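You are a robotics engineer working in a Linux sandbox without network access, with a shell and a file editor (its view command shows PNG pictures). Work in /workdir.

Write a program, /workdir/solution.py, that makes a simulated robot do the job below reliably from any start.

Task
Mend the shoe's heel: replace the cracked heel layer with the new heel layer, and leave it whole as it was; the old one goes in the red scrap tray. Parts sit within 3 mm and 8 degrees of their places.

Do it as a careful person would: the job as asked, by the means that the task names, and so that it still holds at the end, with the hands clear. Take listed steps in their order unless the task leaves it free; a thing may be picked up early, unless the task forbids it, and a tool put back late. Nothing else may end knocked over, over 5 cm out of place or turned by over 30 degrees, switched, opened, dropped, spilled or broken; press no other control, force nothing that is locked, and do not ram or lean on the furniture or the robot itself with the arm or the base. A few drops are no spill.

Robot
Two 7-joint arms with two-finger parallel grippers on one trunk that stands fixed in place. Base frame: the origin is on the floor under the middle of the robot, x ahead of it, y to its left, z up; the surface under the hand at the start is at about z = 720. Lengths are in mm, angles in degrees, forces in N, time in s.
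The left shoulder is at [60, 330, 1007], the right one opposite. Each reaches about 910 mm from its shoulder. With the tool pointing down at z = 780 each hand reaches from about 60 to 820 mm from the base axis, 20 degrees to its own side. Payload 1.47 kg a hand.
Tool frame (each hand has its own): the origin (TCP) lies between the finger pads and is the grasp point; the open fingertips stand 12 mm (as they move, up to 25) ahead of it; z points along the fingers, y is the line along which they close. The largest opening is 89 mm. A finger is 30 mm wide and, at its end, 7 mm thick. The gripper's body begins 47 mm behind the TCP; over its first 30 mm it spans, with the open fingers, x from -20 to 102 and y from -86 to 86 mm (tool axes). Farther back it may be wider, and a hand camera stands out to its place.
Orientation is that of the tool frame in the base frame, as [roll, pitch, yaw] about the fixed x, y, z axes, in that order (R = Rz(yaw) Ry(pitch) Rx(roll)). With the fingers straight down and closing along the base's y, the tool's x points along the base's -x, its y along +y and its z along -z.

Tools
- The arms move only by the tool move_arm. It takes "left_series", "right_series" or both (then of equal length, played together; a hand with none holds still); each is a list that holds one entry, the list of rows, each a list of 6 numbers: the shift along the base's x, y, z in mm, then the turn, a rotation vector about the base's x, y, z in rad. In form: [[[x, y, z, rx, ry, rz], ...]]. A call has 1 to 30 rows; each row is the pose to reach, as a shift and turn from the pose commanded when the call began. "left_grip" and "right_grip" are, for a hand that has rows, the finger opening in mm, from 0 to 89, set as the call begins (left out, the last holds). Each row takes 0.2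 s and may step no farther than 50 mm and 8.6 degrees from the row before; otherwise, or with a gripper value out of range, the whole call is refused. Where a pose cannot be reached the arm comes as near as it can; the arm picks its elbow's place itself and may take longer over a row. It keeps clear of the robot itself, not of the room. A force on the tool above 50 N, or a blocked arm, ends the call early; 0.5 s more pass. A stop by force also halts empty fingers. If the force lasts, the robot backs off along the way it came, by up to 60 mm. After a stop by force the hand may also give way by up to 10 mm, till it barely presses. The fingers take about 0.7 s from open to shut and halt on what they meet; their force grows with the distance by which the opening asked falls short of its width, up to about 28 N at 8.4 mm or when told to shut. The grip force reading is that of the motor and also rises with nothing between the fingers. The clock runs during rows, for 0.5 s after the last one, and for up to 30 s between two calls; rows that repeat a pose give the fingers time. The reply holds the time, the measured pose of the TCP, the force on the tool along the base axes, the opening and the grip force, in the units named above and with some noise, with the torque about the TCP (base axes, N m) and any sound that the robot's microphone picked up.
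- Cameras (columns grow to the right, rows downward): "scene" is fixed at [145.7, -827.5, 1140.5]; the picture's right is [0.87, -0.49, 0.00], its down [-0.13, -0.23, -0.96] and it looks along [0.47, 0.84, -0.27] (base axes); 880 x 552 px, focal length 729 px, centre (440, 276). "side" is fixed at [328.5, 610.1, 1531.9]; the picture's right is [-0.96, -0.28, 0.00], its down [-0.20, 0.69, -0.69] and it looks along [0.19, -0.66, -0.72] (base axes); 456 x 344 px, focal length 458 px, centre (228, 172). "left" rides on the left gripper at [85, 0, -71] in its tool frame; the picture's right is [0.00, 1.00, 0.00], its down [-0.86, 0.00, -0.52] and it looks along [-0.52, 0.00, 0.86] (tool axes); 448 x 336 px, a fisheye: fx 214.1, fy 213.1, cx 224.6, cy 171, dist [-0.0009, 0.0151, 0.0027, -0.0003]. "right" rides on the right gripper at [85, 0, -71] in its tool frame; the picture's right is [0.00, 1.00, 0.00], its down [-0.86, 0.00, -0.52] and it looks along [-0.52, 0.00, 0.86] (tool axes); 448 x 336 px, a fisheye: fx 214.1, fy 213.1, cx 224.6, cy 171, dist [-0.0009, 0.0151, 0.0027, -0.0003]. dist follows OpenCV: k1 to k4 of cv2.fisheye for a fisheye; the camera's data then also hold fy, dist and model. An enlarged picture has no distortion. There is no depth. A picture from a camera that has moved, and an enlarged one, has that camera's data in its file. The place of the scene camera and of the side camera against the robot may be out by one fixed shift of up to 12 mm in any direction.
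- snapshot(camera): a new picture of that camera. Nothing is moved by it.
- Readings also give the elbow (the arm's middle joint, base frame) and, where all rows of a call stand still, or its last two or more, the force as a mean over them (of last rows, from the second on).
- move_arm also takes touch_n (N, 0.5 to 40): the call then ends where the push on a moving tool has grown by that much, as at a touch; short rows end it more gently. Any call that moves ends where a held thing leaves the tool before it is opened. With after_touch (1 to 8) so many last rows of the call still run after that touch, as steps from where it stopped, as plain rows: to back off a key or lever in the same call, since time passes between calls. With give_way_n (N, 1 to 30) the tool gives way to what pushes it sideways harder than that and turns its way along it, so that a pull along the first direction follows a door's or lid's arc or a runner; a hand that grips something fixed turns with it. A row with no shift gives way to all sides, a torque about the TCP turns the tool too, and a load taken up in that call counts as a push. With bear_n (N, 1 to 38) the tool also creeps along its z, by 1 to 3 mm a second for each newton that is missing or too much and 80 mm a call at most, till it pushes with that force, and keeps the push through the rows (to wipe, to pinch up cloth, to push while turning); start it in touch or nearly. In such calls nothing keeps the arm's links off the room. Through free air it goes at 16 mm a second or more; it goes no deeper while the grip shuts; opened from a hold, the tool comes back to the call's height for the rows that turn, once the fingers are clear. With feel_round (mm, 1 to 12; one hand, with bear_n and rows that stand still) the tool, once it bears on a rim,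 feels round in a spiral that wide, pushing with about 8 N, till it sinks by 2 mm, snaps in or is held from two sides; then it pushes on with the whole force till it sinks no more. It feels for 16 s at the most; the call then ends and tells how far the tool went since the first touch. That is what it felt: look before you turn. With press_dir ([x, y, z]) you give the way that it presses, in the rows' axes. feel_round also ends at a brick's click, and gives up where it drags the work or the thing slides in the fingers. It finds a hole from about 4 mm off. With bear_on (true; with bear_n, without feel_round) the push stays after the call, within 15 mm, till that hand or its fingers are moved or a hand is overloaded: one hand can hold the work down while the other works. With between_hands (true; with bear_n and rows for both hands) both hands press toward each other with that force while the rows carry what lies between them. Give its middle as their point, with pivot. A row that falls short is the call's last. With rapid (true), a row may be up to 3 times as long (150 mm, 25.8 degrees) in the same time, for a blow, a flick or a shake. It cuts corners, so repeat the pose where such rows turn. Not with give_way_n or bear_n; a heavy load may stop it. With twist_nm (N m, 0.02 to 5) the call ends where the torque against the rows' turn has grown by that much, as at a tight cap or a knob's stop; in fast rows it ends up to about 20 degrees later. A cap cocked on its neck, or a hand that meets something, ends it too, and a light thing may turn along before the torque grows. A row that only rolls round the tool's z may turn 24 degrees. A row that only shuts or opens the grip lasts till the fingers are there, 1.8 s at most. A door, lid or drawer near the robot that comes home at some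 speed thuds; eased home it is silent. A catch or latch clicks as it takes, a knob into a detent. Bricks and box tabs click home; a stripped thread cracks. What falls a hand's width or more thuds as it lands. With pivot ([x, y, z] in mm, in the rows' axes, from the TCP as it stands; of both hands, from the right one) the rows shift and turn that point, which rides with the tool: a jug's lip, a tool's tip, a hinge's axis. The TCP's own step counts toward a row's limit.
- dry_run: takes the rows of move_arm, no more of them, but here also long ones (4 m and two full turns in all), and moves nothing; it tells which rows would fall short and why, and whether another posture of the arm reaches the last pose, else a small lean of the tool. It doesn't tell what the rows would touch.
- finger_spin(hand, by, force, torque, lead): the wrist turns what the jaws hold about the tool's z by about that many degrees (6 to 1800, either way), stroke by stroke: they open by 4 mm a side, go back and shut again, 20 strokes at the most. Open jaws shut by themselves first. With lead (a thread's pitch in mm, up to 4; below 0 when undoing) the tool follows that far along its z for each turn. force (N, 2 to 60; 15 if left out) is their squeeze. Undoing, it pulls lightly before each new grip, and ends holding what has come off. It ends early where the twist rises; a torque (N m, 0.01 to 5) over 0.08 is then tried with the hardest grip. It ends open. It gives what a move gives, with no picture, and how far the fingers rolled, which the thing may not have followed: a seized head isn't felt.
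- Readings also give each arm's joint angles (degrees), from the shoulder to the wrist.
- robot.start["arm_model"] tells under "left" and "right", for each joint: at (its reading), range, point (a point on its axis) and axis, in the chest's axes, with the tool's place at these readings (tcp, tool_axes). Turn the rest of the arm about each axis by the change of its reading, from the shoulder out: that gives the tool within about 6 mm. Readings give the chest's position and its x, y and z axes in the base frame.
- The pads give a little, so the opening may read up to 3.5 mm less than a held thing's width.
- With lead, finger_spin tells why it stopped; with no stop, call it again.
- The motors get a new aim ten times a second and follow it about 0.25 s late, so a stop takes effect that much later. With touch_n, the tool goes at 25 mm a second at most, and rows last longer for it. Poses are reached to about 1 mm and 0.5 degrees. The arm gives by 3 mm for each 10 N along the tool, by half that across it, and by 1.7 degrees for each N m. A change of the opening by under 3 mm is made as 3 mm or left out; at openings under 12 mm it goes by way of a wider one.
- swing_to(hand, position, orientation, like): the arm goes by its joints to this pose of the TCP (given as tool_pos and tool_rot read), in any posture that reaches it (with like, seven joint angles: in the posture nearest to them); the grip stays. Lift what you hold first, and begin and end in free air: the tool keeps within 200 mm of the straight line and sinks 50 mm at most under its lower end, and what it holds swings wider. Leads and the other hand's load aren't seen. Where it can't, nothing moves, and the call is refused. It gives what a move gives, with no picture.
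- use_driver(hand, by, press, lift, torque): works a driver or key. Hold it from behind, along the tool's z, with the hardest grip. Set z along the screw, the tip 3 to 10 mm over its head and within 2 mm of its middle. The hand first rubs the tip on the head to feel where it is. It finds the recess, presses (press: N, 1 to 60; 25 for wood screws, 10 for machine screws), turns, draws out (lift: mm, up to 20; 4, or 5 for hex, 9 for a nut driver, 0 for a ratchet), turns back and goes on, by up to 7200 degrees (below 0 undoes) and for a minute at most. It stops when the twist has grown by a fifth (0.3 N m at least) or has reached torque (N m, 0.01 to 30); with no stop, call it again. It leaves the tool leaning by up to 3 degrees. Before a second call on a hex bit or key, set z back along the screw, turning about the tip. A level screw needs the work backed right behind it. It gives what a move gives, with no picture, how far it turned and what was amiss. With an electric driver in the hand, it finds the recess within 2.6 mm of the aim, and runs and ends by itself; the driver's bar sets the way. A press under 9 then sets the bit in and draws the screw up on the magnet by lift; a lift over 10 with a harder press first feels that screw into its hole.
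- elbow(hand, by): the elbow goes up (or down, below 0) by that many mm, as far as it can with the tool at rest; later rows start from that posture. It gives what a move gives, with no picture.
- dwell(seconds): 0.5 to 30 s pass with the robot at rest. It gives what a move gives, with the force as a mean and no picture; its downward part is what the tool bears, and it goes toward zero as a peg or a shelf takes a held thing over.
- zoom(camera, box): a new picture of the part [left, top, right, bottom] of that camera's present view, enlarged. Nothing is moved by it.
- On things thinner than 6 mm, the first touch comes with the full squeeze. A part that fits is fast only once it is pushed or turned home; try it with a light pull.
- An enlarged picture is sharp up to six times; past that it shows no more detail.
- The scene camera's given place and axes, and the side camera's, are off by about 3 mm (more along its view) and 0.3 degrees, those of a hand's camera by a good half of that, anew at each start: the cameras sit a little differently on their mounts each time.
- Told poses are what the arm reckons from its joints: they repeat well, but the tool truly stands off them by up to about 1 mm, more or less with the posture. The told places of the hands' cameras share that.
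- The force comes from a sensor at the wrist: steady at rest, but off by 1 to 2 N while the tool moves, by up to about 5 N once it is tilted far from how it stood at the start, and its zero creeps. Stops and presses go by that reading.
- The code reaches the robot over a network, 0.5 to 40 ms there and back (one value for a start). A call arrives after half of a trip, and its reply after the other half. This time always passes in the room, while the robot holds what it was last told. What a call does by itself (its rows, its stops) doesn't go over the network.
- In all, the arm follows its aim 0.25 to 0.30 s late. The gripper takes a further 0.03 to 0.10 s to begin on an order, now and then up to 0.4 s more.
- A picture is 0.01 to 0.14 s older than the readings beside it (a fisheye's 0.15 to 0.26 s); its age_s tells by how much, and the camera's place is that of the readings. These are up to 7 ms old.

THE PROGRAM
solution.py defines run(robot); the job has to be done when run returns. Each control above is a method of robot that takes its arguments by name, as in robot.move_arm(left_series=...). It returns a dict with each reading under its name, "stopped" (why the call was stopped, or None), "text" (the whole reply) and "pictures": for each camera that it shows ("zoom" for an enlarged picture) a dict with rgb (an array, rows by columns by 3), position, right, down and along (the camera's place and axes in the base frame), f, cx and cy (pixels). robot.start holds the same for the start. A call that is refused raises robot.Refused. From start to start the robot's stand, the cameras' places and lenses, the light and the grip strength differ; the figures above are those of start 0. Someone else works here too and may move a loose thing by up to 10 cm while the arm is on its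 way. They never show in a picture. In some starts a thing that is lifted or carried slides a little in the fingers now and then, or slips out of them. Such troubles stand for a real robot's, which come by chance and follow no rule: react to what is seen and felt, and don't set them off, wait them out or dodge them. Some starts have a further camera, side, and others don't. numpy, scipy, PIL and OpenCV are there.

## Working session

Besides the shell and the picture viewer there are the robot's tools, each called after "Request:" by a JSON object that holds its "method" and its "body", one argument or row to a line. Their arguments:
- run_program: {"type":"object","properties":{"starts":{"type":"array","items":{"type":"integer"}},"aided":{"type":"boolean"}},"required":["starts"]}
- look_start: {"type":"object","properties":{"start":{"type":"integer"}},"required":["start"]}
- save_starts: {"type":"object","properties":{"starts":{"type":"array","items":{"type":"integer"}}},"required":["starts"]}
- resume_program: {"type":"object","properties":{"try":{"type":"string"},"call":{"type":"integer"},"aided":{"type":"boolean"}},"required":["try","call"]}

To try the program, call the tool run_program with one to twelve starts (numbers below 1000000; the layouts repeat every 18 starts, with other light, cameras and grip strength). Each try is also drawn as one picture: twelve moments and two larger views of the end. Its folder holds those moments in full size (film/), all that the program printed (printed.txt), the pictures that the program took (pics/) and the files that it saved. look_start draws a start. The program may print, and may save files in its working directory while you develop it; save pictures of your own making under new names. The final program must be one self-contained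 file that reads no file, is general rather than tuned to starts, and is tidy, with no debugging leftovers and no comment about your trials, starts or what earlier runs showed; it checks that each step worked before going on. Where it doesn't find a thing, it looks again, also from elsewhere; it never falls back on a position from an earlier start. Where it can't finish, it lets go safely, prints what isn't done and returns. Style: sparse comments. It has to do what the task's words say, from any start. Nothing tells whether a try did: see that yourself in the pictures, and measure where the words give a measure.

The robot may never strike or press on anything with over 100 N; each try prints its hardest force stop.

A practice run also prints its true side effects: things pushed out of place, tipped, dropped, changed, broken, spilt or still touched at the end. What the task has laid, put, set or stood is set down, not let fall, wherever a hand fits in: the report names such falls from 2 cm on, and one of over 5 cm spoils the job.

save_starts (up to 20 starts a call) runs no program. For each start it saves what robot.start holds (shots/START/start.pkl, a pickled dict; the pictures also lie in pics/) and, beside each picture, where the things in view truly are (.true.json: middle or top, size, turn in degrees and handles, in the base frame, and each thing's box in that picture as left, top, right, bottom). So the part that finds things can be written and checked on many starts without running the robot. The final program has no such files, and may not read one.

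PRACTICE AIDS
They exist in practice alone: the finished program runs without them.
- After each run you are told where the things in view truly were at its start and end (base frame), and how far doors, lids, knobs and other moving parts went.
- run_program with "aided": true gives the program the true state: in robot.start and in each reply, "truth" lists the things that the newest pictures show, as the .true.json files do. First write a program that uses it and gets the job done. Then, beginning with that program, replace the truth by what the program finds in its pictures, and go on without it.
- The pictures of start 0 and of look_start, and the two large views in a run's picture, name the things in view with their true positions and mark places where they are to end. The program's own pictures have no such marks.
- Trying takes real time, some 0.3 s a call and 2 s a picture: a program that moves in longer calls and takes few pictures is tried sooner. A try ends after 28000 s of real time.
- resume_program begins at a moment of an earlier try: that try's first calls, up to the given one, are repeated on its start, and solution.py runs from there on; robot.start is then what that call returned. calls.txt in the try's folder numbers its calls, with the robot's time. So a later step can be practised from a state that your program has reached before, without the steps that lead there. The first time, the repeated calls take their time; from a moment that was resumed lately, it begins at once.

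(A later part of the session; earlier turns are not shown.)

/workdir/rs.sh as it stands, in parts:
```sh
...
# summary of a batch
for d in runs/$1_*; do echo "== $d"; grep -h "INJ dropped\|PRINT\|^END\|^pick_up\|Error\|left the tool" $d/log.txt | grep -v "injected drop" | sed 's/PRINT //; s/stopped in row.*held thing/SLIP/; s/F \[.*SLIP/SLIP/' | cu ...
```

```bash
cd /workdir && tail -n +26 runs/025_start1/log.txt | sed 's/stopped in row/st/; s/hand would fall short//' | cut -c1-170
```

```text
  fit cap #49 ag 0.93 [415.5 184.7 741.2] yaw -89.9 tilt 0.0 ERR [ 0.5 -0.3  1.2] 0.1 truetilt 0 gap [0.4 2.  5.8 6.4] 0.2s
choose_grip #49 t69.3 cap [415.5 184.  730.1] 
pick_up #51 t69.3 left cap [  4.   -0.  -24.6]
  fit cap #53 ag 0.93 [415.2 184.5 731. ] yaw 67.6 tilt 180.0 ERR [ 0.2 -0.5 -9. ] 157.6 truetilt 0 gap [0.4 2.1 5.8 6.5] 0.2s
  fit cap #56 ag 0.90 [415.5 185.  731. ] yaw 88.5 tilt 180.0 ERR [ 0.5  0.  -9. ] 178.5 truetilt 0 gap [0.7 2.8 6.3 6.8] 0.2s
set_aside #59 t82.6 left
hand_over #59 t82.6 left
  fit cap #65 ag 0.88 [ 449.6   -0.  1015.6] yaw 0.6 tilt 90.2 ERR [-0.4 -5.  -4.4] 0.6 truetilt 90 gap [2.5 4.7 7.6 7.7] 0.2s
  fit cap #68 ag 0.67 [ 451.6    1.3 1014.4] yaw 0.8 tilt 90.2 ERR [ 1.6 -3.7 -5.6] 0.8 truetilt 90 gap [0.9 3.  6.1 6.4] 0.1s
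let_go #71 t109.8 left
  fit cap #77 ag 0.86 [ 453.4    2.6 1015.5] yaw 1.8 tilt 92.2 ERR [ 2.4 -4.4 -5.5] 1.8 truetilt 90 gap [0.7 2.8 6.  6.4] 0.2s
   dry right : row 23, 24, 25, 26, 27, 28 (row 23: joint 3, 5 at its end (1 is at the shoulder); short by 2.0 mm and 10.0 degrees; anoth
set_down #82 t130.9 right [ 375.  -103.   740.1]
  fit cap #84 ag 0.89 [ 373.1 -101.5  801.2] yaw -0.8 tilt 2.0 ERR [ 1.1 -1.5  0.2] 0.2 truetilt 178 gap [0.3 2.4 5.8 6.3] 0.2s
   #86 t141.1 r [ 374.5 -103.1  754.2] F [-0.3 -0.2  0.5] w 54.0 23.2 [] st 9 (right hand): the force on the tool changed by as much as 
let_go #86 t141.1 right
  fit cap #89 ag 0.94 [ 375.5 -103.2  740.2] yaw 0.0 tilt 0.0 ERR [ 1.5 -2.2  0.2] 0.0 truetilt 180 gap [0.3 1.9 5.5 6.1] 0.2s
  fit cap #90 ag 0.94 [ 375.4 -103.3  740.1] yaw 0.0 tilt 0.0 ERR [ 1.4 -2.3  0.1] 0.0 truetilt 180 gap [0.4 1.8 5.4 6. ] 0.2s
CAP tilt 180.0 180
choose_grip #90 t144.4 cap [ 375.4 -103.2  730.1] 
   dry left : row 23, 24, 25, 26, 27, 28 (row 23: joint 7 at its end (1 is at the shoulder); short by 6.0 mm and 103.0 degrees; another 
pick_up #95 t153.5 left cap [  0.   -0.  -24.6]
  fit cap #98 ag 0.94 [ 374.1 -102.1  731. ] yaw -8.0 tilt 180.0 ERR [ 0.1 -1.1 -9. ] -8.0 truetilt 180 gap [0.4 2.2 5.9 6.6] 0.2s
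  fit cap #101 ag 0.87 [ 373.9 -101.7  730.9] yaw -15.9 tilt 180.0 ERR [-0.1 -0.7 -9.1] -15.9 truetilt 180 gap [0.9 3.  6.4 6.8] 0.2s
set_aside #104 t172.3 left
hand_over #104 t172.3 left
   dry right : row 24, 25 (row 24: the arm would meet the other arm; short by 30.0 mm and 0.0 degrees; no clear posture reaches the last
   dry right : row 17, 18, 19, 20, 21, 22, 23, 24, 25 (row 17: the arm would meet the other arm; short by 13.0 mm and 6.0 degrees; no cl
   dry right : row 14, 15, 16, 17, 18 (row 14: the arm would meet the other arm; short by 12.0 mm and 10.0 degrees; no clear posture rea
   dry right : row 9, 10, 11, 12, 13, 14 (row 9: the arm would meet the other arm; short by 24.0 mm and 8.0 degrees; no clear posture re
   dry left : row 22, 23 (row 22: joint 1, 7 at its end (1 is at the shoulder); short by 2.0 mm and 91.0 degrees; another posture of the
   dry left : row 22, 23 (row 22: joint 1, 7 at its end (1 is at the shoulder); short by 2.0 mm and 91.0 degrees; another posture of the
   dry right : row 9, 10, 11, 12, 13, 14 (row 9: the arm would meet the other arm; short by 25.0 mm and 8.0 degrees; no clear posture re
   dry right : row 14, 15, 16, 17, 18 (row 14: the arm would meet the other arm; short by 12.0 mm and 10.0 degrees; no clear posture rea
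  fit cap #124 ag 0.87 [ 449.9   -0.5 1014.4] yaw 25.2 tilt 89.0 ERR [ 1.9 -5.5 -6.6] 0.2 truetilt 90 gap [0.6 2.7 6.2 6.8] 0.2s
  fit cap #126 ag 0.71 [ 448.1    1.8 1016.3] yaw 25.2 tilt 89.0 ERR [ 0.1 -3.2 -4.7] 0.2 truetilt 90 gap [1.6 3.6 6.3 6.5] 0.1s
let_go #129 t189.8 left
  fit cap #133 ag 0.93 [ 451.9   -0.  1016.1] yaw 24.1 tilt 90.9 ERR [ 4.9 -6.  -5.9] -0.9 truetilt 90 gap [2.4 4.5 7.  7. ] 0.2s
unload #133 t197.2 right
   #137 t208.1 r [421.9 175.6 903. ] F [-0.5 -1.1  1.5] w 55.6 28.1 [] st 6 (right hand): the force on the tool changed by as much as 
let_go #137 t208.1 right
   #139 t211.4 r [444.2 122.6 904.4] F [-3.1  2.   1.1] w 67.7 0.1 ['heard: thud, thud'] 
search #139 t211.4 cap  
  fit cap #146 ag 0.81 [510.2 116.9 860.2] yaw -87.0 tilt 0.0 ERR [227.2 -13.1 850.2] 82.0 truetilt 0 gap [2.7 0.6 4.2 5.4] 0.2s
  fit cap #146 ag 0.83 [510.5 116.8 859.9] yaw -87.2 tilt 0.3 ERR [227.5 -13.2 849.9] 81.8 truetilt 0 gap [2.7 0.6 4.2 5.4] 0.1s
  fit cap #146 ag 0.72 [508.8 117.9 861.6] yaw -86.8 tilt 0.5 ERR [225.8 -12.1 851.6] 82.2 truetilt 0 gap [2.7 0.6 4.2 5.4] 0.4s
  fit cap #147 ag 0.81 [510.1 116.9 860.1] yaw -87.0 tilt 0.0 ERR [227.1 -13.1 850.1] 82.0 truetilt 0 gap [2.6 0.5 4.2 5.5] 0.2s
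  fit cap #147 ag 0.82 [510.4 116.7 859.8] yaw -87.2 tilt 0.3 ERR [227.4 -13.3 849.8] 81.8 truetilt 0 gap [2.6 0.5 4.2 5.4] 0.1s
  fit cap #147 ag 0.82 [510.3 116.8 859.8] yaw -87.1 tilt 0.3 ERR [227.3 -13.2 849.8] 81.9 truetilt 0 gap [2.6 0.5 4.2 5.4] 0.4s
  fit cap #148 ag 0.29 [475.3 101.9 744.9] yaw -97.1 tilt 0.0 ERR [192.3 -28.1 734.9] 71.9 truetilt 0 gap [0.9 1.6 5.6 6.4] 0.2s
  fit cap #148 ag 0.30 [474.6 101.5 746.4] yaw -98.3 tilt 6.5 ERR [191.6 -28.5 736.4] 70.7 truetilt 0 gap [0.9 1.6 5.5 6.4] 0.1s
  fit cap #148 ag 0.33 [471.7 102.3 742. ] yaw -94.7 tilt 57.1 ERR [188.7 -27.7 732. ] 74.3 truetilt 0 gap [0.9 1.5 5.5 6.4] 0.4s
  fit cap #149 ag 0.37 [469.6  64.5 758.1] yaw 92.5 tilt 0.0 ERR [186.6 -65.5 748.1] -98.5 truetilt 0 gap [0.9 1.4 5.2 6. ] 0.1s
  fit cap #149 ag 0.38 [470.5  60.3 756.1] yaw 94.6 tilt 5.3 ERR [187.5 -69.7 746.1] -96.4 truetilt 0 gap [0.8 1.4 5.2 6. ] 0.1s
  fit cap #149 ag 0.38 [464.5  68.7 758.2] yaw 90.3 tilt 43.9 ERR [181.5 -61.3 748.2] -100.7 truetilt 0 gap [0.9 1.4 5.3 6.1] 0.3s
  fit cap #153 ag 0.80 [509.9 116.9 859.8] yaw -87.1 tilt 0.0 ERR [226.9 -13.1 849.8] 81.9 truetilt 0 gap [2.4 0.3 4.2 5.4] 0.2s
  fit cap #153 ag 0.80 [510.  116.8 859.7] yaw -87.1 tilt 0.1 ERR [227.  -13.2 849.7] 81.9 truetilt 0 gap [2.4 0.3 4.2 5.4] 0.1s
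  fit cap #153 ag 0.80 [509.9 116.8 859.7] yaw -87.2 tilt 0.1 ERR [226.9 -13.2 849.7] 81.8 truetilt 0 gap [2.4 0.3 4.2 5.4] 0.4s
  fit cap #154 ag 0.83 [509.9 116.8 860. ] yaw -87.2 tilt 0.0 ERR [226.9 -13.2 850. ] 81.8 truetilt 0 gap [2.2 0.2 4.3 5.4] 0.2s
  fit cap #154 ag 0.83 [510.  116.7 859.8] yaw -87.2 tilt 0.2 ERR [227.  -13.3 849.8] 81.8 truetilt 0 gap [2.2 0.2 4.3 5.4] 0.1s
  fit cap #154 ag 0.83 [510.  116.8 859.9] yaw -87.2 tilt 0.1 ERR [227.  -13.2 849.9] 81.8 truetilt 0 gap [2.2 0.2 4.3 5.4] 0.4s
  fit cap #155 ag 0.27 [508.4 137.6 759.6] yaw -137.8 tilt 0.0 ERR [225.4   7.6 749.6] 31.2 truetilt 0 gap [0.9 2.1 5.  5.6] 0.1s
  fit cap #155 ag 0.29 [509.4 137.2 760. ] yaw -139.5 tilt 4.6 ERR [226.4   7.2 750. ] 29.5 truetilt 0 gap [0.6 2.  5.2 5.8] 0.1s
  fit cap #155 ag 0.29 [498.9 144.1 762.4] yaw -124.8 tilt 42.3 ERR [215.9  14.1 752.4] 44.2 truetilt 0 gap [0.5 1.8 5.3 6. ] 0.4s
  fit cap #156 ag 0.31 [476.2  62.6 756.2] yaw -0.1 tilt 0.0 ERR [193.2 -67.4 746.2] 168.9 truetilt 0 gap [0.8 1.4 5.  5.7] 0.2s
  fit cap #156 ag 0.32 [476.1  62.8 756.5] yaw 1.4 tilt 4.8 ERR [193.1 -67.2 746.5] 170.4 truetilt 0 gap [0.8 1.4 5.1 5.8] 0.1s
  fit cap #156 ag 0.35 [478.5  28.6 727.2] yaw 4.8 tilt 22.9 ERR [ 195.5 -101.4  717.2] 173.8 truetilt 0 gap [0.7 1.5 5.1 5.8] 0.5s
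  fit cap #160 ag 0.82 [510.  117.  860.7] yaw -87.2 tilt 0.0 ERR [227.  -13.  850.7] 81.8 truetilt 0 gap [2.5 0.4 4.2 5.5] 0.2s
  fit cap #160 ag 0.84 [510.  116.7 860.2] yaw -87.2 tilt 0.5 ERR [227.  -13.3 850.2] 81.8 truetilt 0 gap [2.5 0.4 4.2 5.5] 0.1s
  fit cap #160 ag 0.84 [510.  116.7 860.3] yaw -87.2 tilt 0.4 ERR [227.  -13.3 850.3] 81.8 truetilt 0 gap [2.6 0.4 4.2 5.4] 0.4s
  fit cap #161 ag 0.85 [510.1 117.  860.7] yaw -87.2 tilt 0.0 ERR [227.1 -13.  850.7] 81.8 truetilt 0 gap [2.5 0.4 4.2 5.4] 0.2s
  fit cap #161 ag 0.86 [510.1 116.7 860.3] yaw -87.2 tilt 0.4 ERR [227.1 -13.3 850.3] 81.8 truetilt 0 gap [2.5 0.4 4.3 5.5] 0.1s
  fit cap #161 ag 0.86 [510.1 116.7 860.3] yaw -87.2 tilt 0.4 ERR [227.1 -13.3 850.3] 81.8 truetilt 0 gap [2.5 0.4 4.3 5.4] 0.4s
  fit cap #162 ag 0.31 [492.9 -32.9 852.7] yaw 174.3 tilt 0.0 ERR [ 209.9 -162.9  842.7] -16.7 truetilt 0 gap [0.9 1.4 5.3 6.1] 0.2s
  fit cap #162 ag 0.39 [492.9 -32.8 850.6] yaw 174.1 tilt 6.4 ERR [ 209.9 -162.8  840.6] -16.9 truetilt 0 gap [0.9 1.4 5.3 6.1] 0.2s
  fit cap #162 ag 0.43 [496.6 -24.8 849.2] yaw 170.0 tilt 21.6 ERR [ 213.6 -154.8  839.2] -21.0 truetilt 0 gap [0.8 1.5 5.3 6.1] 0.5s
  fit cap #163 ag 0.36 [504.1  17.5 890.6] yaw 90.0 tilt 0.0 ERR [ 221.1 -112.5  880.6] -101.0 truetilt 0 gap [1.  1.3 5.2 6.1] 0.2s
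  fit cap #163 ag 0.44 [502.2  16.8 888.8] yaw 83.0 tilt 6.3 ERR [ 219.2 -113.2  878.8] -108.0 truetilt 0 gap [1.  1.3 5.2 6. ] 0.1s
  fit cap #163 ag 0.45 [500.7   7.5 883.9] yaw 82.3 tilt 7.2 ERR [ 217.7 -122.5  873.9] -108.7 truetilt 0 gap [1.  1.3 5.2 6. ] 0.4s
  fit cap #167 ag 0.25 [482.9  95.1 719.3] yaw -105.2 tilt 0.0 ERR [199.9 -34.9 709.3] 63.8 truetilt 0 gap [0.9 1.6 5.5 6.3] 0.2s
  fit cap #167 ag 0.31 [482.7  96.8 719.4] yaw -102.5 tilt 8.3 ERR [199.7 -33.2 709.4] 66.5 truetilt 0 gap [0.9 1.6 5.5 6.3] 0.1s
  fit cap #167 ag 0.32 [478.5 113.9 744.1] yaw -109.3 tilt 21.6 ERR [195.5 -16.1 734.1] 59.7 truetilt 0 gap [0.8 1.5 5.4 6.2] 0.4s
  fit cap #168 ag 0.25 [475.   71.3 724.8] yaw 174.4 tilt 0.0 ERR [192.  -58.7 714.8] -16.6 truetilt 0 gap [0.9 1.5 5.5 6.3] 0.1s
  fit cap #168 ag 0.27 [474.7  72.4 726.1] yaw 171.2 tilt 2.7 ERR [191.7 -57.6 716.1] -19.8 truetilt 0 gap [0.9 1.6 5.5 6.3] 0.1s
  fit cap #168 ag 0.33 [474.8  77.  721.6] yaw 170.6 tilt 37.8 ERR [191.8 -53.  711.6] -20.4 truetilt 0 gap [1.  1.6 5.5 6.4] 0.4s
  fit cap #169 ag 0.44 [ 541.5 -191.4  738.9] yaw 173.0 tilt 0.0 ERR [ 258.5 -321.4  728.9] -18.0 truetilt 0 gap [1.5 0.9 5.1 6. ] 0.2s
  fit cap #169 ag 0.44 [ 542.6 -191.3  736.8] yaw 174.5 tilt 2.8 ERR [ 259.6 -321.3  726.8] -16.5 truetilt 0 gap [1.5 0.9 5.1 6. ] 0.1s
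  fit cap #169 ag 0.58 [ 540.6 -181.2  742.9] yaw -175.5 tilt 21.4 ERR [ 257.6 -311.2  732.9] -6.5 truetilt 0 gap [1.5 0.9 5.1 6.1] 0.3s
  fit cap #173 ag 0.79 [509.8 117.  860.2] yaw -87.1 tilt 0.0 ERR [226.8 -13.  850.2] 81.9 truetilt 0 gap [2.8 0.6 4.2 5.5] 0.2s
  fit cap #173 ag 0.81 [510.3 115.9 858.5] yaw -86.6 tilt 1.1 ERR [227.3 -14.1 848.5] 82.4 truetilt 0 gap [2.8 0.6 4.2 5.5] 0.1s
  fit cap #173 ag 0.76 [502.7 132.4 864.2] yaw -80.4 tilt 54.4 ERR [219.7   2.4 854.2] 88.6 truetilt 0 gap [2.7 0.6 4.2 5.5] 0.4s
  fit cap #174 ag 0.81 [509.9 117.  860. ] yaw -87.2 tilt 0.0 ERR [226.9 -13.  850. ] 81.8 truetilt 0 gap [2.5 0.4 4.2 5.4] 0.2s
  fit cap #174 ag 0.83 [510.3 116.  858.6] yaw -86.6 tilt 1.0 ERR [227.3 -14.  848.6] 82.4 truetilt 0 gap [2.5 0.4 4.2 5.4] 0.1s
  fit cap #174 ag 0.83 [510.4 115.7 858.1] yaw -86.7 tilt 1.2 ERR [227.4 -14.3 848.1] 82.3 truetilt 0 gap [2.5 0.4 4.2 5.4] 0.4s
  fit cap #175 ag 0.34 [493.5  -6.4 872.3] yaw -176.0 tilt 0.0 ERR [ 210.5 -136.4  862.3] -7.0 truetilt 0 gap [1.2 1.1 5.1 6. ] 0.2s
  fit cap #175 ag 0.36 [493.2  -6.7 870.9] yaw -176.3 tilt 4.4 ERR [ 210.2 -136.7  860.9] -7.3 truetilt 0 gap [1.2 1.1 5.1 6. ] 0.1s
  fit cap #175 ag 0.50 [499.3 -10.9 854. ] yaw 179.5 tilt 31.0 ERR [ 216.3 -140.9  844. ] -11.5 truetilt 0 gap [1.2 1.2 5.2 6.1] 0.5s
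  fit cap #176 ag 0.37 [493.7 -35.7 849.1] yaw -177.5 tilt 0.0 ERR [ 210.7 -165.7  839.1] -8.5 truetilt 0 gap [1.1 1.3 5.2 6.1] 0.2s
  fit cap #176 ag 0.38 [493.6 -34.9 849. ] yaw -177.6 tilt 3.9 ERR [ 210.6 -164.9  839. ] -8.6 truetilt 0 gap [1.1 1.2 5.2 6. ] 0.1s
  fit cap #176 ag 0.50 [498.1 -12.4 857.4] yaw 177.1 tilt 23.0 ERR [ 215.1 -142.4  847.4] -13.9 truetilt 0 gap [1.1 1.2 5.2 6.1] 0.5s
  fit cap #181 ag 0.38 [504.6  13.5 886. ] yaw 179.1 tilt 0.0 ERR [ 221.6 -116.5  876. ] -11.9 truetilt 0 gap [0.8 1.5 5.3 6.1] 0.2s
  fit cap #181 ag 0.46 [506.1  15.8 885.7] yaw 169.4 tilt 8.0 ERR [ 223.1 -114.2  875.7] -21.6 truetilt 0 gap [0.7 1.5 5.4 6.1] 0.1s
  fit cap #181 ag 0.50 [505.2  12.7 882.7] yaw 165.6 tilt 11.0 ERR [ 222.2 -117.3  872.7] -25.4 truetilt 0 gap [0.7 1.6 5.4 6.2] 0.5s
  fit cap #182 ag 0.54 [527.1  22.  891.1] yaw 90.0 tilt 0.0 ERR [ 244.1 -108.   881.1] -101.0 truetilt 0 gap [0.9 1.4 5.2 6. ] 0.2s
  fit cap #182 ag 0.56 [526.4  25.6 894.9] yaw 87.2 tilt 4.5 ERR [ 243.4 -104.4  884.9] -103.8 truetilt 0 gap [0.9 1.4 5.3 6.1] 0.1s
  fit cap #182 ag 0.61 [524.5  20.8 892.4] yaw 103.5 tilt 12.1 ERR [ 241.5 -109.2  882.4] -87.5 truetilt 0 gap [0.9 1.4 5.3 6.1] 0.5s
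  fit cap #183 ag 0.75 [510. 117. 861.] yaw -87.2 tilt 0.0 ERR [227. -13. 851.] 81.8 truetilt 0 gap [2.4 0.3 4.2 5.4] 0.2s
  fit cap #183 ag 0.76 [509.8 115.9 859.7] yaw -87.0 tilt 0.6 ERR [226.8 -14.1 849.7] 82.0 truetilt 0 gap [2.4 0.3 4.2 5.4] 0.1s
  fit cap #183 ag 0.74 [514.2 135.8 863.5] yaw -87.6 tilt 54.2 ERR [231.2   5.8 853.5] 81.4 truetilt 0 gap [2.3 0.2 4.3 5.4] 0.4s
  fit cap #184 ag 0.78 [510.  116.9 860.8] yaw -87.3 tilt 0.0 ERR [227.  -13.1 850.8] 81.7 truetilt 0 gap [2.  0.3 4.3 5.4] 0.2s
  fit cap #184 ag 0.79 [509.8 115.8 859.6] yaw -87.0 tilt 0.6 ERR [226.8 -14.2 849.6] 82.0 truetilt 0 gap [2.  0.3 4.4 5.4] 0.1s
  fit cap #184 ag 0.79 [509.9 116.1 859.9] yaw -87.1 tilt 0.4 ERR [226.9 -13.9 849.9] 81.9 truetilt 0 gap [2.  0.3 4.4 5.4] 0.4s
  fit cap #189 ag 0.26 [501.  -68.1 874.2] yaw -35.5 tilt 0.0 ERR [ 218.  -198.1  864.2] 133.5 truetilt 0 gap [0.5 1.9 5.3 5.9] 0.2s
  fit cap #189 ag 0.26 [500.9 -67.9 874.7] yaw -34.4 tilt 2.3 ERR [ 217.9 -197.9  864.7] 134.6 truetilt 0 gap [0.5 1.9 5.3 5.9] 0.1s
  fit cap #189 ag 0.28 [508.5 -72.  853.5] yaw -39.9 tilt 27.0 ERR [ 225.5 -202.   843.5] 129.1 truetilt 0 gap [0.4 1.9 5.3 5.9] 0.4s
  fit cap #190 ag 0.29 [520.7 -83.5 835.5] yaw 52.4 tilt 0.0 ERR [ 237.7 -213.5  825.5] -138.6 truetilt 0 gap [0.5 2.3 5.5 6. ] 0.2s
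  fit cap #190 ag 0.29 [519.5 -82.6 838.5] yaw 49.6 tilt 2.8 ERR [ 236.5 -212.6  828.5] -141.4 truetilt 0 gap [0.5 2.3 5.5 6. ] 0.1s
  fit cap #190 ag 0.29 [512.3 -78.2 863. ] yaw 67.6 tilt 21.7 ERR [ 229.3 -208.2  853. ] -123.4 truetilt 0 gap [0.4 2.2 5.5 6. ] 0.4s
  fit cap #191 ag 0.38 [479.2  30.8 751.1] yaw -11.1 tilt 0.0 ERR [196.2 -99.2 741.1] 157.9 truetilt 0 gap [0.9 1.5 4.8 5.5] 0.1s
  fit cap #191 ag 0.42 [478.1  32.5 750.3] yaw -10.8 tilt 3.4 ERR [195.1 -97.5 740.3] 158.2 truetilt 0 gap [0.9 1.4 4.9 5.6] 0.1s
  fit cap #191 ag 0.38 [474.5  24.  756.2] yaw -10.5 tilt 51.5 ERR [ 191.5 -106.   746.2] 158.5 truetilt 0 gap [0.9 1.5 4.9 5.5] 0.4s
  fit cap #192 ag 0.33 [496.3 -17.4 867.9] yaw -179.9 tilt 0.0 ERR [ 213.3 -147.4  857.9] -10.9 truetilt 0 gap [0.7 1.6 5.1 5.8] 0.2s
  fit cap #192 ag 0.34 [497.6 -17.2 864.6] yaw 178.8 tilt 7.8 ERR [ 214.6 -147.2  854.6] -12.2 truetilt 0 gap [0.7 1.5 5.1 5.7] 0.1s
  fit cap #192 ag 0.36 [500.  -12.6 847.7] yaw 172.1 tilt 33.5 ERR [ 217.  -142.6  837.7] -18.9 truetilt 0 gap [0.8 1.5 5.1 5.8] 0.4s
  fit cap #196 ag 0.28 [514.  -79.2 834.3] yaw 52.6 tilt 0.0 ERR [ 231.  -209.2  824.3] -138.4 truetilt 0 gap [0.7 1.6 5.1 5.8] 0.2s
  fit cap #196 ag 0.29 [514.6 -79.5 834.7] yaw 54.1 tilt 3.7 ERR [ 231.6 -209.5  824.7] -136.9 truetilt 0 gap [0.7 1.6 5.1 5.8] 0.1s
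  fit cap #196 ag 0.28 [505.2 -76.3 855.9] yaw 60.0 tilt 33.9 ERR [ 222.2 -206.3  845.9] -131.0 truetilt 0 gap [0.7 1.6 5.1 5.8] 0.4s
< truncated lines 128-205 >
...0.79 [509.9 116.7 859.6] yaw -87.1 tilt 0.0 ERR [226.9 -13.3 849.6] 81.9 truetilt 0 gap [2.6 0.5 4.2 5.4] 0.2s
  fit cap #248 ag 0.79 [509.9 116.7 859.5] yaw -87.2 tilt 0.2 ERR [226.9 -13.3 849.5] 81.8 truetilt 0 gap [2.6 0.5 4.2 5.4] 0.1s
  fit cap #248 ag 0.78 [509.1 116.  856.8] yaw -87.2 tilt 3.2 ERR [226.1 -14.  846.8] 81.8 truetilt 0 gap [2.6 0.5 4.2 5.5] 0.4s
  fit cap #249 ag 0.44 [284.  -86.1 759.5] yaw -0.2 tilt 0.0 ERR [   1.  -216.1  749.5] 168.8 truetilt 0 gap [1.5 1.  4.9 5.8] 0.2s
  fit cap #249 ag 0.46 [285.9 -83.3 762.7] yaw -1.4 tilt 3.4 ERR [   2.9 -213.3  752.7] 167.6 truetilt 0 gap [1.5 0.9 4.8 5.8] 0.1s
  fit cap #249 ag 0.49 [275.1 -91.5 749.8] yaw -6.9 tilt 12.1 ERR [  -7.9 -221.5  739.8] 162.1 truetilt 0 gap [1.4 1.  4.9 5.9] 0.4s
  fit cap #250 ag 0.82 [509.8 116.6 859.3] yaw -87.1 tilt 0.0 ERR [226.8 -13.4 849.3] 81.9 truetilt 0 gap [2.6 0.5 4.3 5.5] 0.2s
  fit cap #250 ag 0.80 [509.7 116.6 859. ] yaw -87.1 tilt 0.3 ERR [226.7 -13.4 849. ] 81.9 truetilt 0 gap [2.6 0.5 4.3 5.5] 0.1s
  fit cap #250 ag 0.79 [509.  116.  856.6] yaw -87.1 tilt 3.1 ERR [226.  -14.  846.6] 81.9 truetilt 0 gap [2.6 0.4 4.3 5.5] 0.5s
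  fit cap #251 ag 0.22 [509.3 -98.4 843.7] yaw 149.8 tilt 0.0 ERR [ 226.3 -228.4  833.7] -41.2 truetilt 0 gap [0.7 1.6 5.4 6.2] 0.2s
  fit cap #251 ag 0.26 [507.3 -95.1 844.4] yaw 145.9 tilt 3.6 ERR [ 224.3 -225.1  834.4] -45.1 truetilt 0 gap [0.7 1.6 5.4 6.2] 0.2s
  fit cap #251 ag 0.34 [508.5 -98.2 847.3] yaw 178.6 tilt 40.3 ERR [ 225.5 -228.2  837.3] -12.4 truetilt 0 gap [0.8 1.4 5.3 6.1] 0.5s
  fit cap #255 ag 0.81 [509.9 116.8 859.9] yaw -87.1 tilt 0.0 ERR [226.9 -13.2 849.9] 81.9 truetilt 0 gap [2.5 0.4 4.2 5.4] 0.2s
  fit cap #255 ag 0.83 [510.  116.8 859.8] yaw -87.3 tilt 0.3 ERR [227.  -13.2 849.8] 81.7 truetilt 0 gap [2.5 0.4 4.2 5.4] 0.1s
  fit cap #255 ag 0.82 [510.  116.8 859.7] yaw -87.3 tilt 0.3 ERR [227.  -13.2 849.7] 81.7 truetilt 0 gap [2.5 0.4 4.2 5.4] 0.5s
  fit cap #256 ag 0.82 [509.9 116.8 859.5] yaw -87.1 tilt 0.0 ERR [226.9 -13.2 849.5] 81.9 truetilt 0 gap [2.5 0.4 4.2 5.4] 0.2s
  fit cap #256 ag 0.84 [510.1 116.7 859.3] yaw -87.3 tilt 0.3 ERR [227.1 -13.3 849.3] 81.7 truetilt 0 gap [2.5 0.3 4.2 5.4] 0.1s
  fit cap #256 ag 0.71 [508.2 117.9 860.8] yaw -87.0 tilt 0.6 ERR [225.2 -12.1 850.8] 82.0 truetilt 0 gap [2.5 0.4 4.3 5.4] 0.4s
  fit cap #257 ag 0.31 [480.4  55.  742.3] yaw 92.2 tilt 0.0 ERR [197.4 -75.  732.3] -98.8 truetilt 0 gap [0.7 1.5 5.2 5.9] 0.2s
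  fit cap #257 ag 0.31 [479.2  58.8 745.2] yaw 94.6 tilt 3.6 ERR [196.2 -71.2 735.2] -96.4 truetilt 0 gap [0.7 1.5 5.2 5.9] 0.1s
  fit cap #257 ag 0.33 [467.4  60.9 760.2] yaw 97.6 tilt 18.7 ERR [184.4 -69.1 750.2] -93.4 truetilt 0 gap [0.7 1.5 5.2 6. ] 0.3s
  fit cap #258 ag 0.20 [496.2 119.9 723.8] yaw -22.9 tilt 0.0 ERR [213.2 -10.1 713.8] 146.1 truetilt 0 gap [0.7 1.6 5.4 6.1] 0.2s
  fit cap #258 ag 0.21 [496.8 122.5 725.9] yaw -24.9 tilt 6.4 ERR [213.8  -7.5 715.9] 144.1 truetilt 0 gap [0.6 1.7 5.5 6.2] 0.1s
  fit cap #258 ag 0.39 [479.3 143.1 759.3] yaw -21.8 tilt 41.6 ERR [196.3  13.1 749.3] 147.2 truetilt 0 gap [0.9 1.4 5.2 6. ] 0.5s
  fit cap #262 ag 0.84 [510.2 116.9 861. ] yaw -87.3 tilt 0.0 ERR [227.2 -13.1 851. ] 81.7 truetilt 0 gap [2.5 0.4 4.2 5.4] 0.2s
  fit cap #262 ag 0.85 [510.3 116.5 860.7] yaw -87.4 tilt 0.3 ERR [227.3 -13.5 850.7] 81.6 truetilt 0 gap [2.5 0.4 4.3 5.5] 0.1s
  fit cap #262 ag 0.85 [510.3 116.4 860.6] yaw -87.4 tilt 0.3 ERR [227.3 -13.6 850.6] 81.6 truetilt 0 gap [2.5 0.4 4.2 5.4] 0.5s
  fit cap #263 ag 0.86 [510.3 117.2 861.1] yaw -87.3 tilt 0.0 ERR [227.3 -12.8 851.1] 81.7 truetilt 0 gap [2.6 0.5 4.3 5.5] 0.2s
  fit cap #264 ag 0.39 [290.6 270.7 727.4] yaw -0.2 tilt 0.0 ERR [  7.6 140.7 717.4] 168.8 truetilt 0 gap [3.1 1.5 5.2 6.5] 0.2s
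  fit cap #264 ag 0.46 [288.1 270.1 723.1] yaw 1.6 tilt 4.1 ERR [  5.1 140.1 713.1] 170.6 truetilt 0 gap [3.2 1.6 5.2 6.6] 0.1s
  fit cap #264 ag 0.47 [287.5 274.1 721.9] yaw 10.2 tilt 20.1 ERR [  4.5 144.1 711.9] 179.2 truetilt 0 gap [2.7 1.2 5.2 6.4] 0.4s
  fit cap #265 ag 0.22 [500.9 146.5 762.3] yaw -113.9 tilt 0.0 ERR [217.9  16.5 752.3] 55.1 truetilt 0 gap [0.6 1.7 5.4 6.1] 0.2s
  fit cap #265 ag 0.23 [502.8 149.1 764.8] yaw -117.3 tilt 5.0 ERR [219.8  19.1 754.8] 51.7 truetilt 0 gap [0.6 1.8 5.3 6. ] 0.1s
  fit cap #265 ag 0.38 [502.6 155.8 758.6] yaw -116.4 tilt 35.8 ERR [219.6  25.8 748.6] 52.6 truetilt 0 gap [0.9 1.3 5.  5.7] 0.3s
  fit cap #269 ag 0.81 [509.8 116.6 860. ] yaw -87.2 tilt 0.0 ERR [226.8 -13.4 850. ] 81.8 truetilt 0 gap [2.5 0.4 4.2 5.4] 0.2s
  fit cap #269 ag 0.82 [509.7 116.4 859.6] yaw -87.2 tilt 0.4 ERR [226.7 -13.6 849.6] 81.8 truetilt 0 gap [2.5 0.3 4.2 5.4] 0.2s
  fit cap #269 ag 0.81 [509.7 116.4 859.5] yaw -87.3 tilt 0.4 ERR [226.7 -13.6 849.5] 81.7 truetilt 0 gap [2.5 0.3 4.2 5.4] 0.5s
  fit cap #270 ag 0.81 [509.9 116.5 860. ] yaw -87.2 tilt 0.0 ERR [226.9 -13.5 850. ] 81.8 truetilt 0 gap [2.4 0.3 4.3 5.4] 0.2s
  fit cap #270 ag 0.81 [509.8 116.3 859.7] yaw -87.2 tilt 0.4 ERR [226.8 -13.7 849.7] 81.8 truetilt 0 gap [2.4 0.3 4.3 5.4] 0.1s
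  fit cap #270 ag 0.81 [509.8 116.3 859.7] yaw -87.2 tilt 0.3 ERR [226.8 -13.7 849.7] 81.8 truetilt 0 gap [2.4 0.3 4.3 5.4] 0.5s
  fit cap #271 ag 0.28 [548.2  72.  754.6] yaw 94.7 tilt 0.0 ERR [265.2 -58.  744.6] -96.3 truetilt 0 gap [0.7 2.4 5.5 6. ] 0.2s
  fit cap #271 ag 0.29 [548.   72.3 753.8] yaw 93.5 tilt 5.0 ERR [265.  -57.7 743.8] -97.5 truetilt 0 gap [0.7 2.4 5.5 6. ] 0.1s
  fit cap #271 ag 0.33 [549.2  72.8 753.1] yaw 101.5 tilt 38.3 ERR [266.2 -57.2 743.1] -89.5 truetilt 0 gap [0.5 2.4 5.6 6.1] 0.4s
  fit cap #272 ag 0.34 [545.2 162.7 867.2] yaw -128.6 tilt 0.0 ERR [262.2  32.7 857.2] 40.4 truetilt 0 gap [1.7 2.3 4.3 4.7] 0.2s
  fit cap #272 ag 0.36 [547.8 163.5 871.9] yaw -129.3 tilt 8.8 ERR [264.8  33.5 861.9] 39.7 truetilt 0 gap [1.9 2.4 4.3 4.5] 0.1s
  fit cap #272 ag 0.43 [554.8 167.1 883.5] yaw -137.0 tilt 30.2 ERR [271.8  37.1 873.5] 32.0 truetilt 0 gap [1.9 2.5 4.4 4.6] 0.4s
  fit cap #277 ag 0.21 [509.3 -74.5 857.1] yaw 105.4 tilt 0.0 ERR [ 226.3 -204.5  847.1] -85.6 truetilt 0 gap [0.9 1.3 5.  5.8] 0.2s
  fit cap #277 ag 0.23 [506.3 -75.9 860.4] yaw 107.7 tilt 5.1 ERR [ 223.3 -205.9  850.4] -83.3 truetilt 0 gap [0.9 1.4 5.1 5.8] 0.1s
  fit cap #277 ag 0.23 [502.2 -77.3 860. ] yaw 116.4 tilt 15.4 ERR [ 219.2 -207.3  850. ] -74.6 truetilt 0 gap [0.9 1.3 5.  5.7] 0.5s
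  fit cap #278 ag 0.20 [513.9 -74.9 851.6] yaw 52.9 tilt 0.0 ERR [ 230.9 -204.9  841.6] -138.1 truetilt 0 gap [0.8 1.4 5.  5.8] 0.2s
  fit cap #278 ag 0.22 [517.1 -75.6 848.8] yaw 54.4 tilt 6.2 ERR [ 234.1 -205.6  838.8] -136.6 truetilt 0 gap [0.8 1.4 5.1 5.8] 0.1s
  fit cap #278 ag 0.21 [518.2 -77.2 836. ] yaw 72.0 tilt 46.2 ERR [ 235.2 -207.2  826. ] -119.0 truetilt 0 gap [0.8 1.4 5.  5.7] 0.4s
  fit cap #279 ag 0.18 [593.  -80.7 758.3] yaw 134.2 tilt 0.0 ERR [ 310.  -210.7  748.3] -56.8 truetilt 0 gap [1.  1.3 5.  5.7] 0.1s
  fit cap #279 ag 0.19 [593.  -80.5 757.7] yaw 131.9 tilt 2.2 ERR [ 310.  -210.5  747.7] -59.1 truetilt 0 gap [0.9 1.3 5.  5.7] 0.1s
  fit cap #279 ag 0.26 [598.7 -85.4 767. ] yaw 141.3 tilt 33.2 ERR [ 315.7 -215.4  757. ] -49.7 truetilt 0 gap [1.  1.2 4.9 5.7] 0.3s
  fit cap #280 ag 0.20 [497.4 -43.9 862.2] yaw -172.7 tilt 0.0 ERR [ 214.4 -173.9  852.2] -3.7 truetilt 0 gap [0.9 1.3 5.  5.8] 0.2s
  fit cap #280 ag 0.21 [497.7 -45.1 861.4] yaw -177.0 tilt 6.0 ERR [ 214.7 -175.1  851.4] -8.0 truetilt 0 gap [0.9 1.3 5.  5.8] 0.1s
  fit cap #280 ag 0.24 [476.8 -61.1 897.5] yaw -166.7 tilt 15.2 ERR [ 193.8 -191.1  887.5] 2.3 truetilt 0 gap [0.9 1.3 5.  5.8] 0.4s
  fit cap #284 ag 0.44 [521.3 -11.4 890.1] yaw 90.0 tilt 0.0 ERR [ 238.3 -141.4  880.1] -101.0 truetilt 0 gap [0.6 1.7 5.1 5.8] 0.2s
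  fit cap #284 ag 0.45 [520.1 -10.8 893.4] yaw 90.2 tilt 4.0 ERR [ 237.1 -140.8  883.4] -100.8 truetilt 0 gap [0.6 1.7 5.2 5.8] 0.1s
  fit cap #284 ag 0.44 [532.2 -11.3 845.7] yaw 94.6 tilt 39.6 ERR [ 249.2 -141.3  835.7] -96.4 truetilt 0 gap [0.7 1.6 5.  5.7] 0.5s
  fit cap #285 ag 0.25 [510.  -58.3 879.9] yaw -27.4 tilt 0.0 ERR [ 227.  -188.3  869.9] 141.6 truetilt 0 gap [0.8 1.4 5.  5.8] 0.2s
  fit cap #285 ag 0.26 [511.  -56.1 881.9] yaw -29.4 tilt 5.1 ERR [ 228.  -186.1  871.9] 139.6 truetilt 0 gap [0.8 1.5 5.1 5.9] 0.1s
  fit cap #285 ag 0.29 [505.5 -80.2 856.6] yaw -28.2 tilt 20.7 ERR [ 222.5 -210.2  846.6] 140.8 truetilt 0 gap [0.9 1.4 5.  5.8] 0.4s
  fit cap #286 ag 0.25 [509.1 -71.4 861.3] yaw 55.8 tilt 0.0 ERR [ 226.1 -201.4  851.3] -135.2 truetilt 0 gap [0.8 1.4 5.1 5.8] 0.2s
  fit cap #286 ag 0.27 [508.7 -69.9 861.4] yaw 53.0 tilt 5.3 ERR [ 225.7 -199.9  851.4] -138.0 truetilt 0 gap [0.8 1.5 5.1 5.9] 0.1s
  fit cap #286 ag 0.33 [499.9 -95.5 834.9] yaw 55.3 tilt 30.0 ERR [ 216.9 -225.5  824.9] -135.7 truetilt 0 gap [0.9 1.3 5.  5.7] 0.4s
  fit cap #287 ag 0.38 [259.8  28.2 727. ] yaw -0.0 tilt 0.0 ERR [ -23.2 -101.8  717. ] 169.0 truetilt 0 gap [1.6 3.7 6.6 6.8] 0.1s
  fit cap #287 ag 0.46 [261.5  27.3 729.6] yaw -5.8 tilt 8.9 ERR [ -21.5 -102.7  719.6] 163.2 truetilt 0 gap [1.6 3.7 6.6 6.8] 0.1s
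  fit cap #287 ag 0.48 [260.   29.9 723.4] yaw 1.8 tilt 51.8 ERR [ -23.  -100.1  713.4] 170.8 truetilt 0 gap [1.6 3.7 6.6 6.8] 0.3s
  fit cap #291 ag 0.29 [512.7 -74.9 863.3] yaw 69.9 tilt 0.0 ERR [ 229.7 -204.9  853.3] -121.1 truetilt 0 gap [0.9 1.3 5.  5.8] 0.2s
  fit cap #291 ag 0.29 [513.3 -74.7 864. ] yaw 71.6 tilt 2.7 ERR [ 230.3 -204.7  854. ] -119.4 truetilt 0 gap [0.9 1.3 5.  5.8] 0.1s
  fit cap #291 ag 0.31 [516.7 -75.  872.6] yaw 72.1 tilt 2.6 ERR [ 233.7 -205.   862.6] -118.9 truetilt 0 gap [0.9 1.3 5.  5.8] 0.4s
  fit cap #292 ag 0.28 [513.6 -75.  865. ] yaw 70.4 tilt 0.0 ERR [ 230.6 -205.   855. ] -120.6 truetilt 0 gap [1.  1.2 5.  5.8] 0.2s
  fit cap #292 ag 0.29 [513.5 -74.7 863.7] yaw 72.1 tilt 3.4 ERR [ 230.5 -204.7  853.7] -118.9 truetilt 0 gap [1.  1.2 5.  5.8] 0.1s
  fit cap #292 ag 0.28 [509.3 -74.8 853.7] yaw 71.4 tilt 7.2 ERR [ 226.3 -204.8  843.7] -119.6 truetilt 0 gap [1.  1.2 5.  5.8] 0.4s
  fit cap #293 ag 0.48 [ 272.5 -178.3  741.7] yaw -0.0 tilt 0.0 ERR [ -10.5 -308.3  731.7] 169.0 truetilt 0 gap [2.1 0.8 3.8 4.8] 0.1s
  fit cap #293 ag 0.52 [ 272.9 -178.2  742.8] yaw 0.7 tilt 2.6 ERR [ -10.1 -308.2  732.8] 169.7 truetilt 0 gap [2.1 0.8 3.8 4.7] 0.1s
  fit cap #293 ag 0.52 [ 273.1 -178.1  743.1] yaw 0.5 tilt 2.5 ERR [  -9.9 -308.1  733.1] 169.5 truetilt 0 gap [2.1 0.8 3.8 4.7] 0.3s
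  fit cap #298 ag 0.71 [511.3 117.3 857. ] yaw -86.7 tilt 0.0 ERR [228.3 -12.7 847. ] 82.3 truetilt 0 gap [2.2 0.2 4.3 5.4] 0.2s
  fit cap #298 ag 0.74 [511.4 117.4 857. ] yaw -87.0 tilt 0.5 ERR [228.4 -12.6 847. ] 82.0 truetilt 0 gap [2.2 0.2 4.3 5.4] 0.1s
  fit cap #298 ag 0.74 [511.4 117.4 857. ] yaw -87.0 tilt 0.5 ERR [228.4 -12.6 847. ] 82.0 truetilt 0 gap [2.1 0.2 4.3 5.4] 0.4s
  fit cap #299 ag 0.70 [511.4 117.2 857.2] yaw -86.9 tilt 0.0 ERR [228.4 -12.8 847.2] 82.1 truetilt 0 gap [2.2 0.2 4.3 5.4] 0.2s
  fit cap #299 ag 0.74 [511.4 117.2 857.3] yaw -87.1 tilt 0.5 ERR [228.4 -12.8 847.3] 81.9 truetilt 0 gap [2.2 0.2 4.3 5.4] 0.1s
  fit cap #299 ag 0.74 [511.4 117.2 857.2] yaw -87.1 tilt 0.5 ERR [228.4 -12.8 847.2] 81.9 truetilt 0 gap [2.2 0.2 4.3 5.4] 0.4s
  fit cap #300 ag 0.28 [507.1 -73.5 860. ] yaw 48.9 tilt 0.0 ERR [ 224.1 -203.5  850. ] -142.1 truetilt 0 gap [0.6 1.7 5.4 6.2] 0.2s
  fit cap #300 ag 0.29 [506.1 -72.5 860.7] yaw 47.8 tilt 0.4 ERR [ 223.1 -202.5  850.7] -143.2 truetilt 0 gap [0.6 1.7 5.5 6.2] 0.1s
  fit cap #300 ag 0.37 [505.2 -70.3 855.2] yaw 67.8 tilt 33.6 ERR [ 222.2 -200.3  845.2] -123.2 truetilt 0 gap [0.5 1.8 5.5 6.3] 0.4s
  fit cap #301 ag 0.28 [525.4 -92.1 840.7] yaw 51.0 tilt 0.0 ERR [ 242.4 -222.1  830.7] -140.0 truetilt 0 gap [0.4 1.8 5.5 6.2] 0.2s
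  fit cap #301 ag 0.29 [522.1 -90.3 840.3] yaw 47.9 tilt 4.8 ERR [ 239.1 -220.3  830.3] -143.1 truetilt 0 gap [0.5 1.8 5.5 6.2] 0.1s
  fit cap #301 ag 0.37 [526.5 -89.2 852.9] yaw 71.4 tilt 22.8 ERR [ 243.5 -219.2  842.9] -119.6 truetilt 0 gap [0.5 1.8 5.5 6.2] 0.4s
  fit cap #305 ag 0.85 [510.2 116.7 860.2] yaw -87.2 tilt 0.0 ERR [227.2 -13.3 850.2] 81.8 truetilt 0 gap [2.7 0.5 4.2 5.5] 0.2s
  fit cap #305 ag 0.85 [510.3 116.7 860.3] yaw -87.3 tilt 0.2 ERR [227.3 -13.3 850.3] 81.7 truetilt 0 gap [2.7 0.5 4.2 5.5] 0.1s
  fit cap #305 ag 0.85 [510.3 116.8 860.3] yaw -87.3 tilt 0.3 ERR [227.3 -13.2 850.3] 81.7 truetilt 0 gap [2.6 0.5 4.2 5.5] 0.4s
  fit cap #306 ag 0.86 [510.2 116.6 859.8] yaw -87.3 tilt 0.0 ERR [227.2 -13.4 849.8] 81.7 truetilt 0 gap [2.5 0.3 4.2 5.4] 0.2s
  fit cap #307 ag 0.31 [496.8 -10.  871.8] yaw 176.2 tilt 0.0 ERR [ 213.8 -140.   861.8] -14.8 truetilt 0 gap [1.  1.3 5.2 6. ] 0.2s
  fit cap #307 ag 0.38 [497.   -8.4 870.7] yaw 175.8 tilt 7.1 ERR [ 214.  -138.4  860.7] -15.2 truetilt 0 gap [1.  1.3 5.2 6.1] 0.1s
  fit cap #307 ag 0.45 [503.6  20.7 887.1] yaw 172.1 tilt 33.1 ERR [ 220.6 -109.3  877.1] -18.9 truetilt 0 gap [1.1 1.3 5.2 6.1] 0.5s
  fit cap #308 ag 0.28 [509.9 -82.6 854.2] yaw 47.7 tilt 0.0 ERR [ 226.9 -212.6  844.2] -143.3 truetilt 0 gap [0.7 1.6 5.4 6.1] 0.2s
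  fit cap #308 ag 0.30 [507.2 -84.9 853.8] yaw 50.3 tilt 5.2 ERR [ 224.2 -214.9  843.8] -140.7 truetilt 0 gap [0.7 1.6 5.4 6.2] 0.1s
  fit cap #308 ag 0.30 [ 503.6 -100.4  844.5] yaw 51.7 tilt 10.9 ERR [ 220.6 -230.4  834.5] -139.3 truetilt 0 gap [0.7 1.6 5.4 6.1] 0.5s
  fit cap #313 ag 0.32 [549.   79.4 761.9] yaw 173.9 tilt 0.0 ERR [266.  -50.6 751.9] -17.1 truetilt 0 gap [0.3 2.  5.4 6. ] 0.1s
  fit cap #313 ag 0.34 [549.9  76.8 758.4] yaw 175.3 tilt 5.1 ERR [266.9 -53.2 748.4] -15.7 truetilt 0 gap [0.2 2.1 5.6 6.2] 0.1s
  fit cap #313 ag 0.35 [545.4  81.4 739. ] yaw 174.4 tilt 28.8 ERR [262.4 -48.6 729. ] -16.6 truetilt 0 gap [0.3 2.  5.5 6.1] 0.4s
  fit cap #314 ag 0.40 [547.  56. 757.] yaw 174.4 tilt 0.0 ERR [264. -74. 747.] -16.6 truetilt 0 gap [0.7 2.2 5.3 5.7] 0.1s
  fit cap #314 ag 0.41 [546.7  54.1 756.6] yaw 173.3 tilt 4.0 ERR [263.7 -75.9 746.6] -17.7 truetilt 0 gap [0.9 2.3 5.2 5.6] 0.1s
  fit cap #314 ag 0.45 [546.2  61.3 749.5] yaw 174.5 tilt 28.5 ERR [263.2 -68.7 739.5] -16.5 truetilt 0 gap [0.6 2.1 5.3 5.8] 0.5s
  fit cap #315 ag 0.35 [542.1  42.1 743.5] yaw 174.7 tilt 0.0 ERR [259.1 -87.9 733.5] -16.3 truetilt 0 gap [0.8 2.6 5.6 5.9] 0.1s
  fit cap #315 ag 0.36 [543.   43.1 744.7] yaw 175.5 tilt 5.3 ERR [260.  -86.9 734.7] -15.5 truetilt 0 gap [0.8 2.6 5.6 6. ] 0.1s
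  fit cap #315 ag 0.37 [539.2  45.1 729.4] yaw 174.9 tilt 38.8 ERR [256.2 -84.9 719.4] -16.1 truetilt 0 gap [0.9 2.6 5.6 5.9] 0.4s
  fit cap #316 ag 0.35 [517.5 -18.4 851.2] yaw 90.0 tilt 0.0 ERR [ 234.5 -148.4  841.2] -101.0 truetilt 0 gap [0.9 1.4 5.3 6.1] 0.2s
  fit cap #316 ag 0.37 [516.7 -18.1 851.7] yaw 91.1 tilt 6.8 ERR [ 233.7 -148.1  841.7] -99.9 truetilt 0 gap [1.  1.4 5.3 6.1] 0.1s
  fit cap #316 ag 0.46 [517.1 -17.8 842.5] yaw 90.8 tilt 28.4 ERR [ 234.1 -147.8  832.5] -100.2 truetilt 0 gap [1.  1.3 5.2 6.1] 0.4s
PRINT Stopped: the heel cap was not found. Not done: put the cracked layer in the scrap tray; fit the new layer; press the cap home.
END 317 365.6
```

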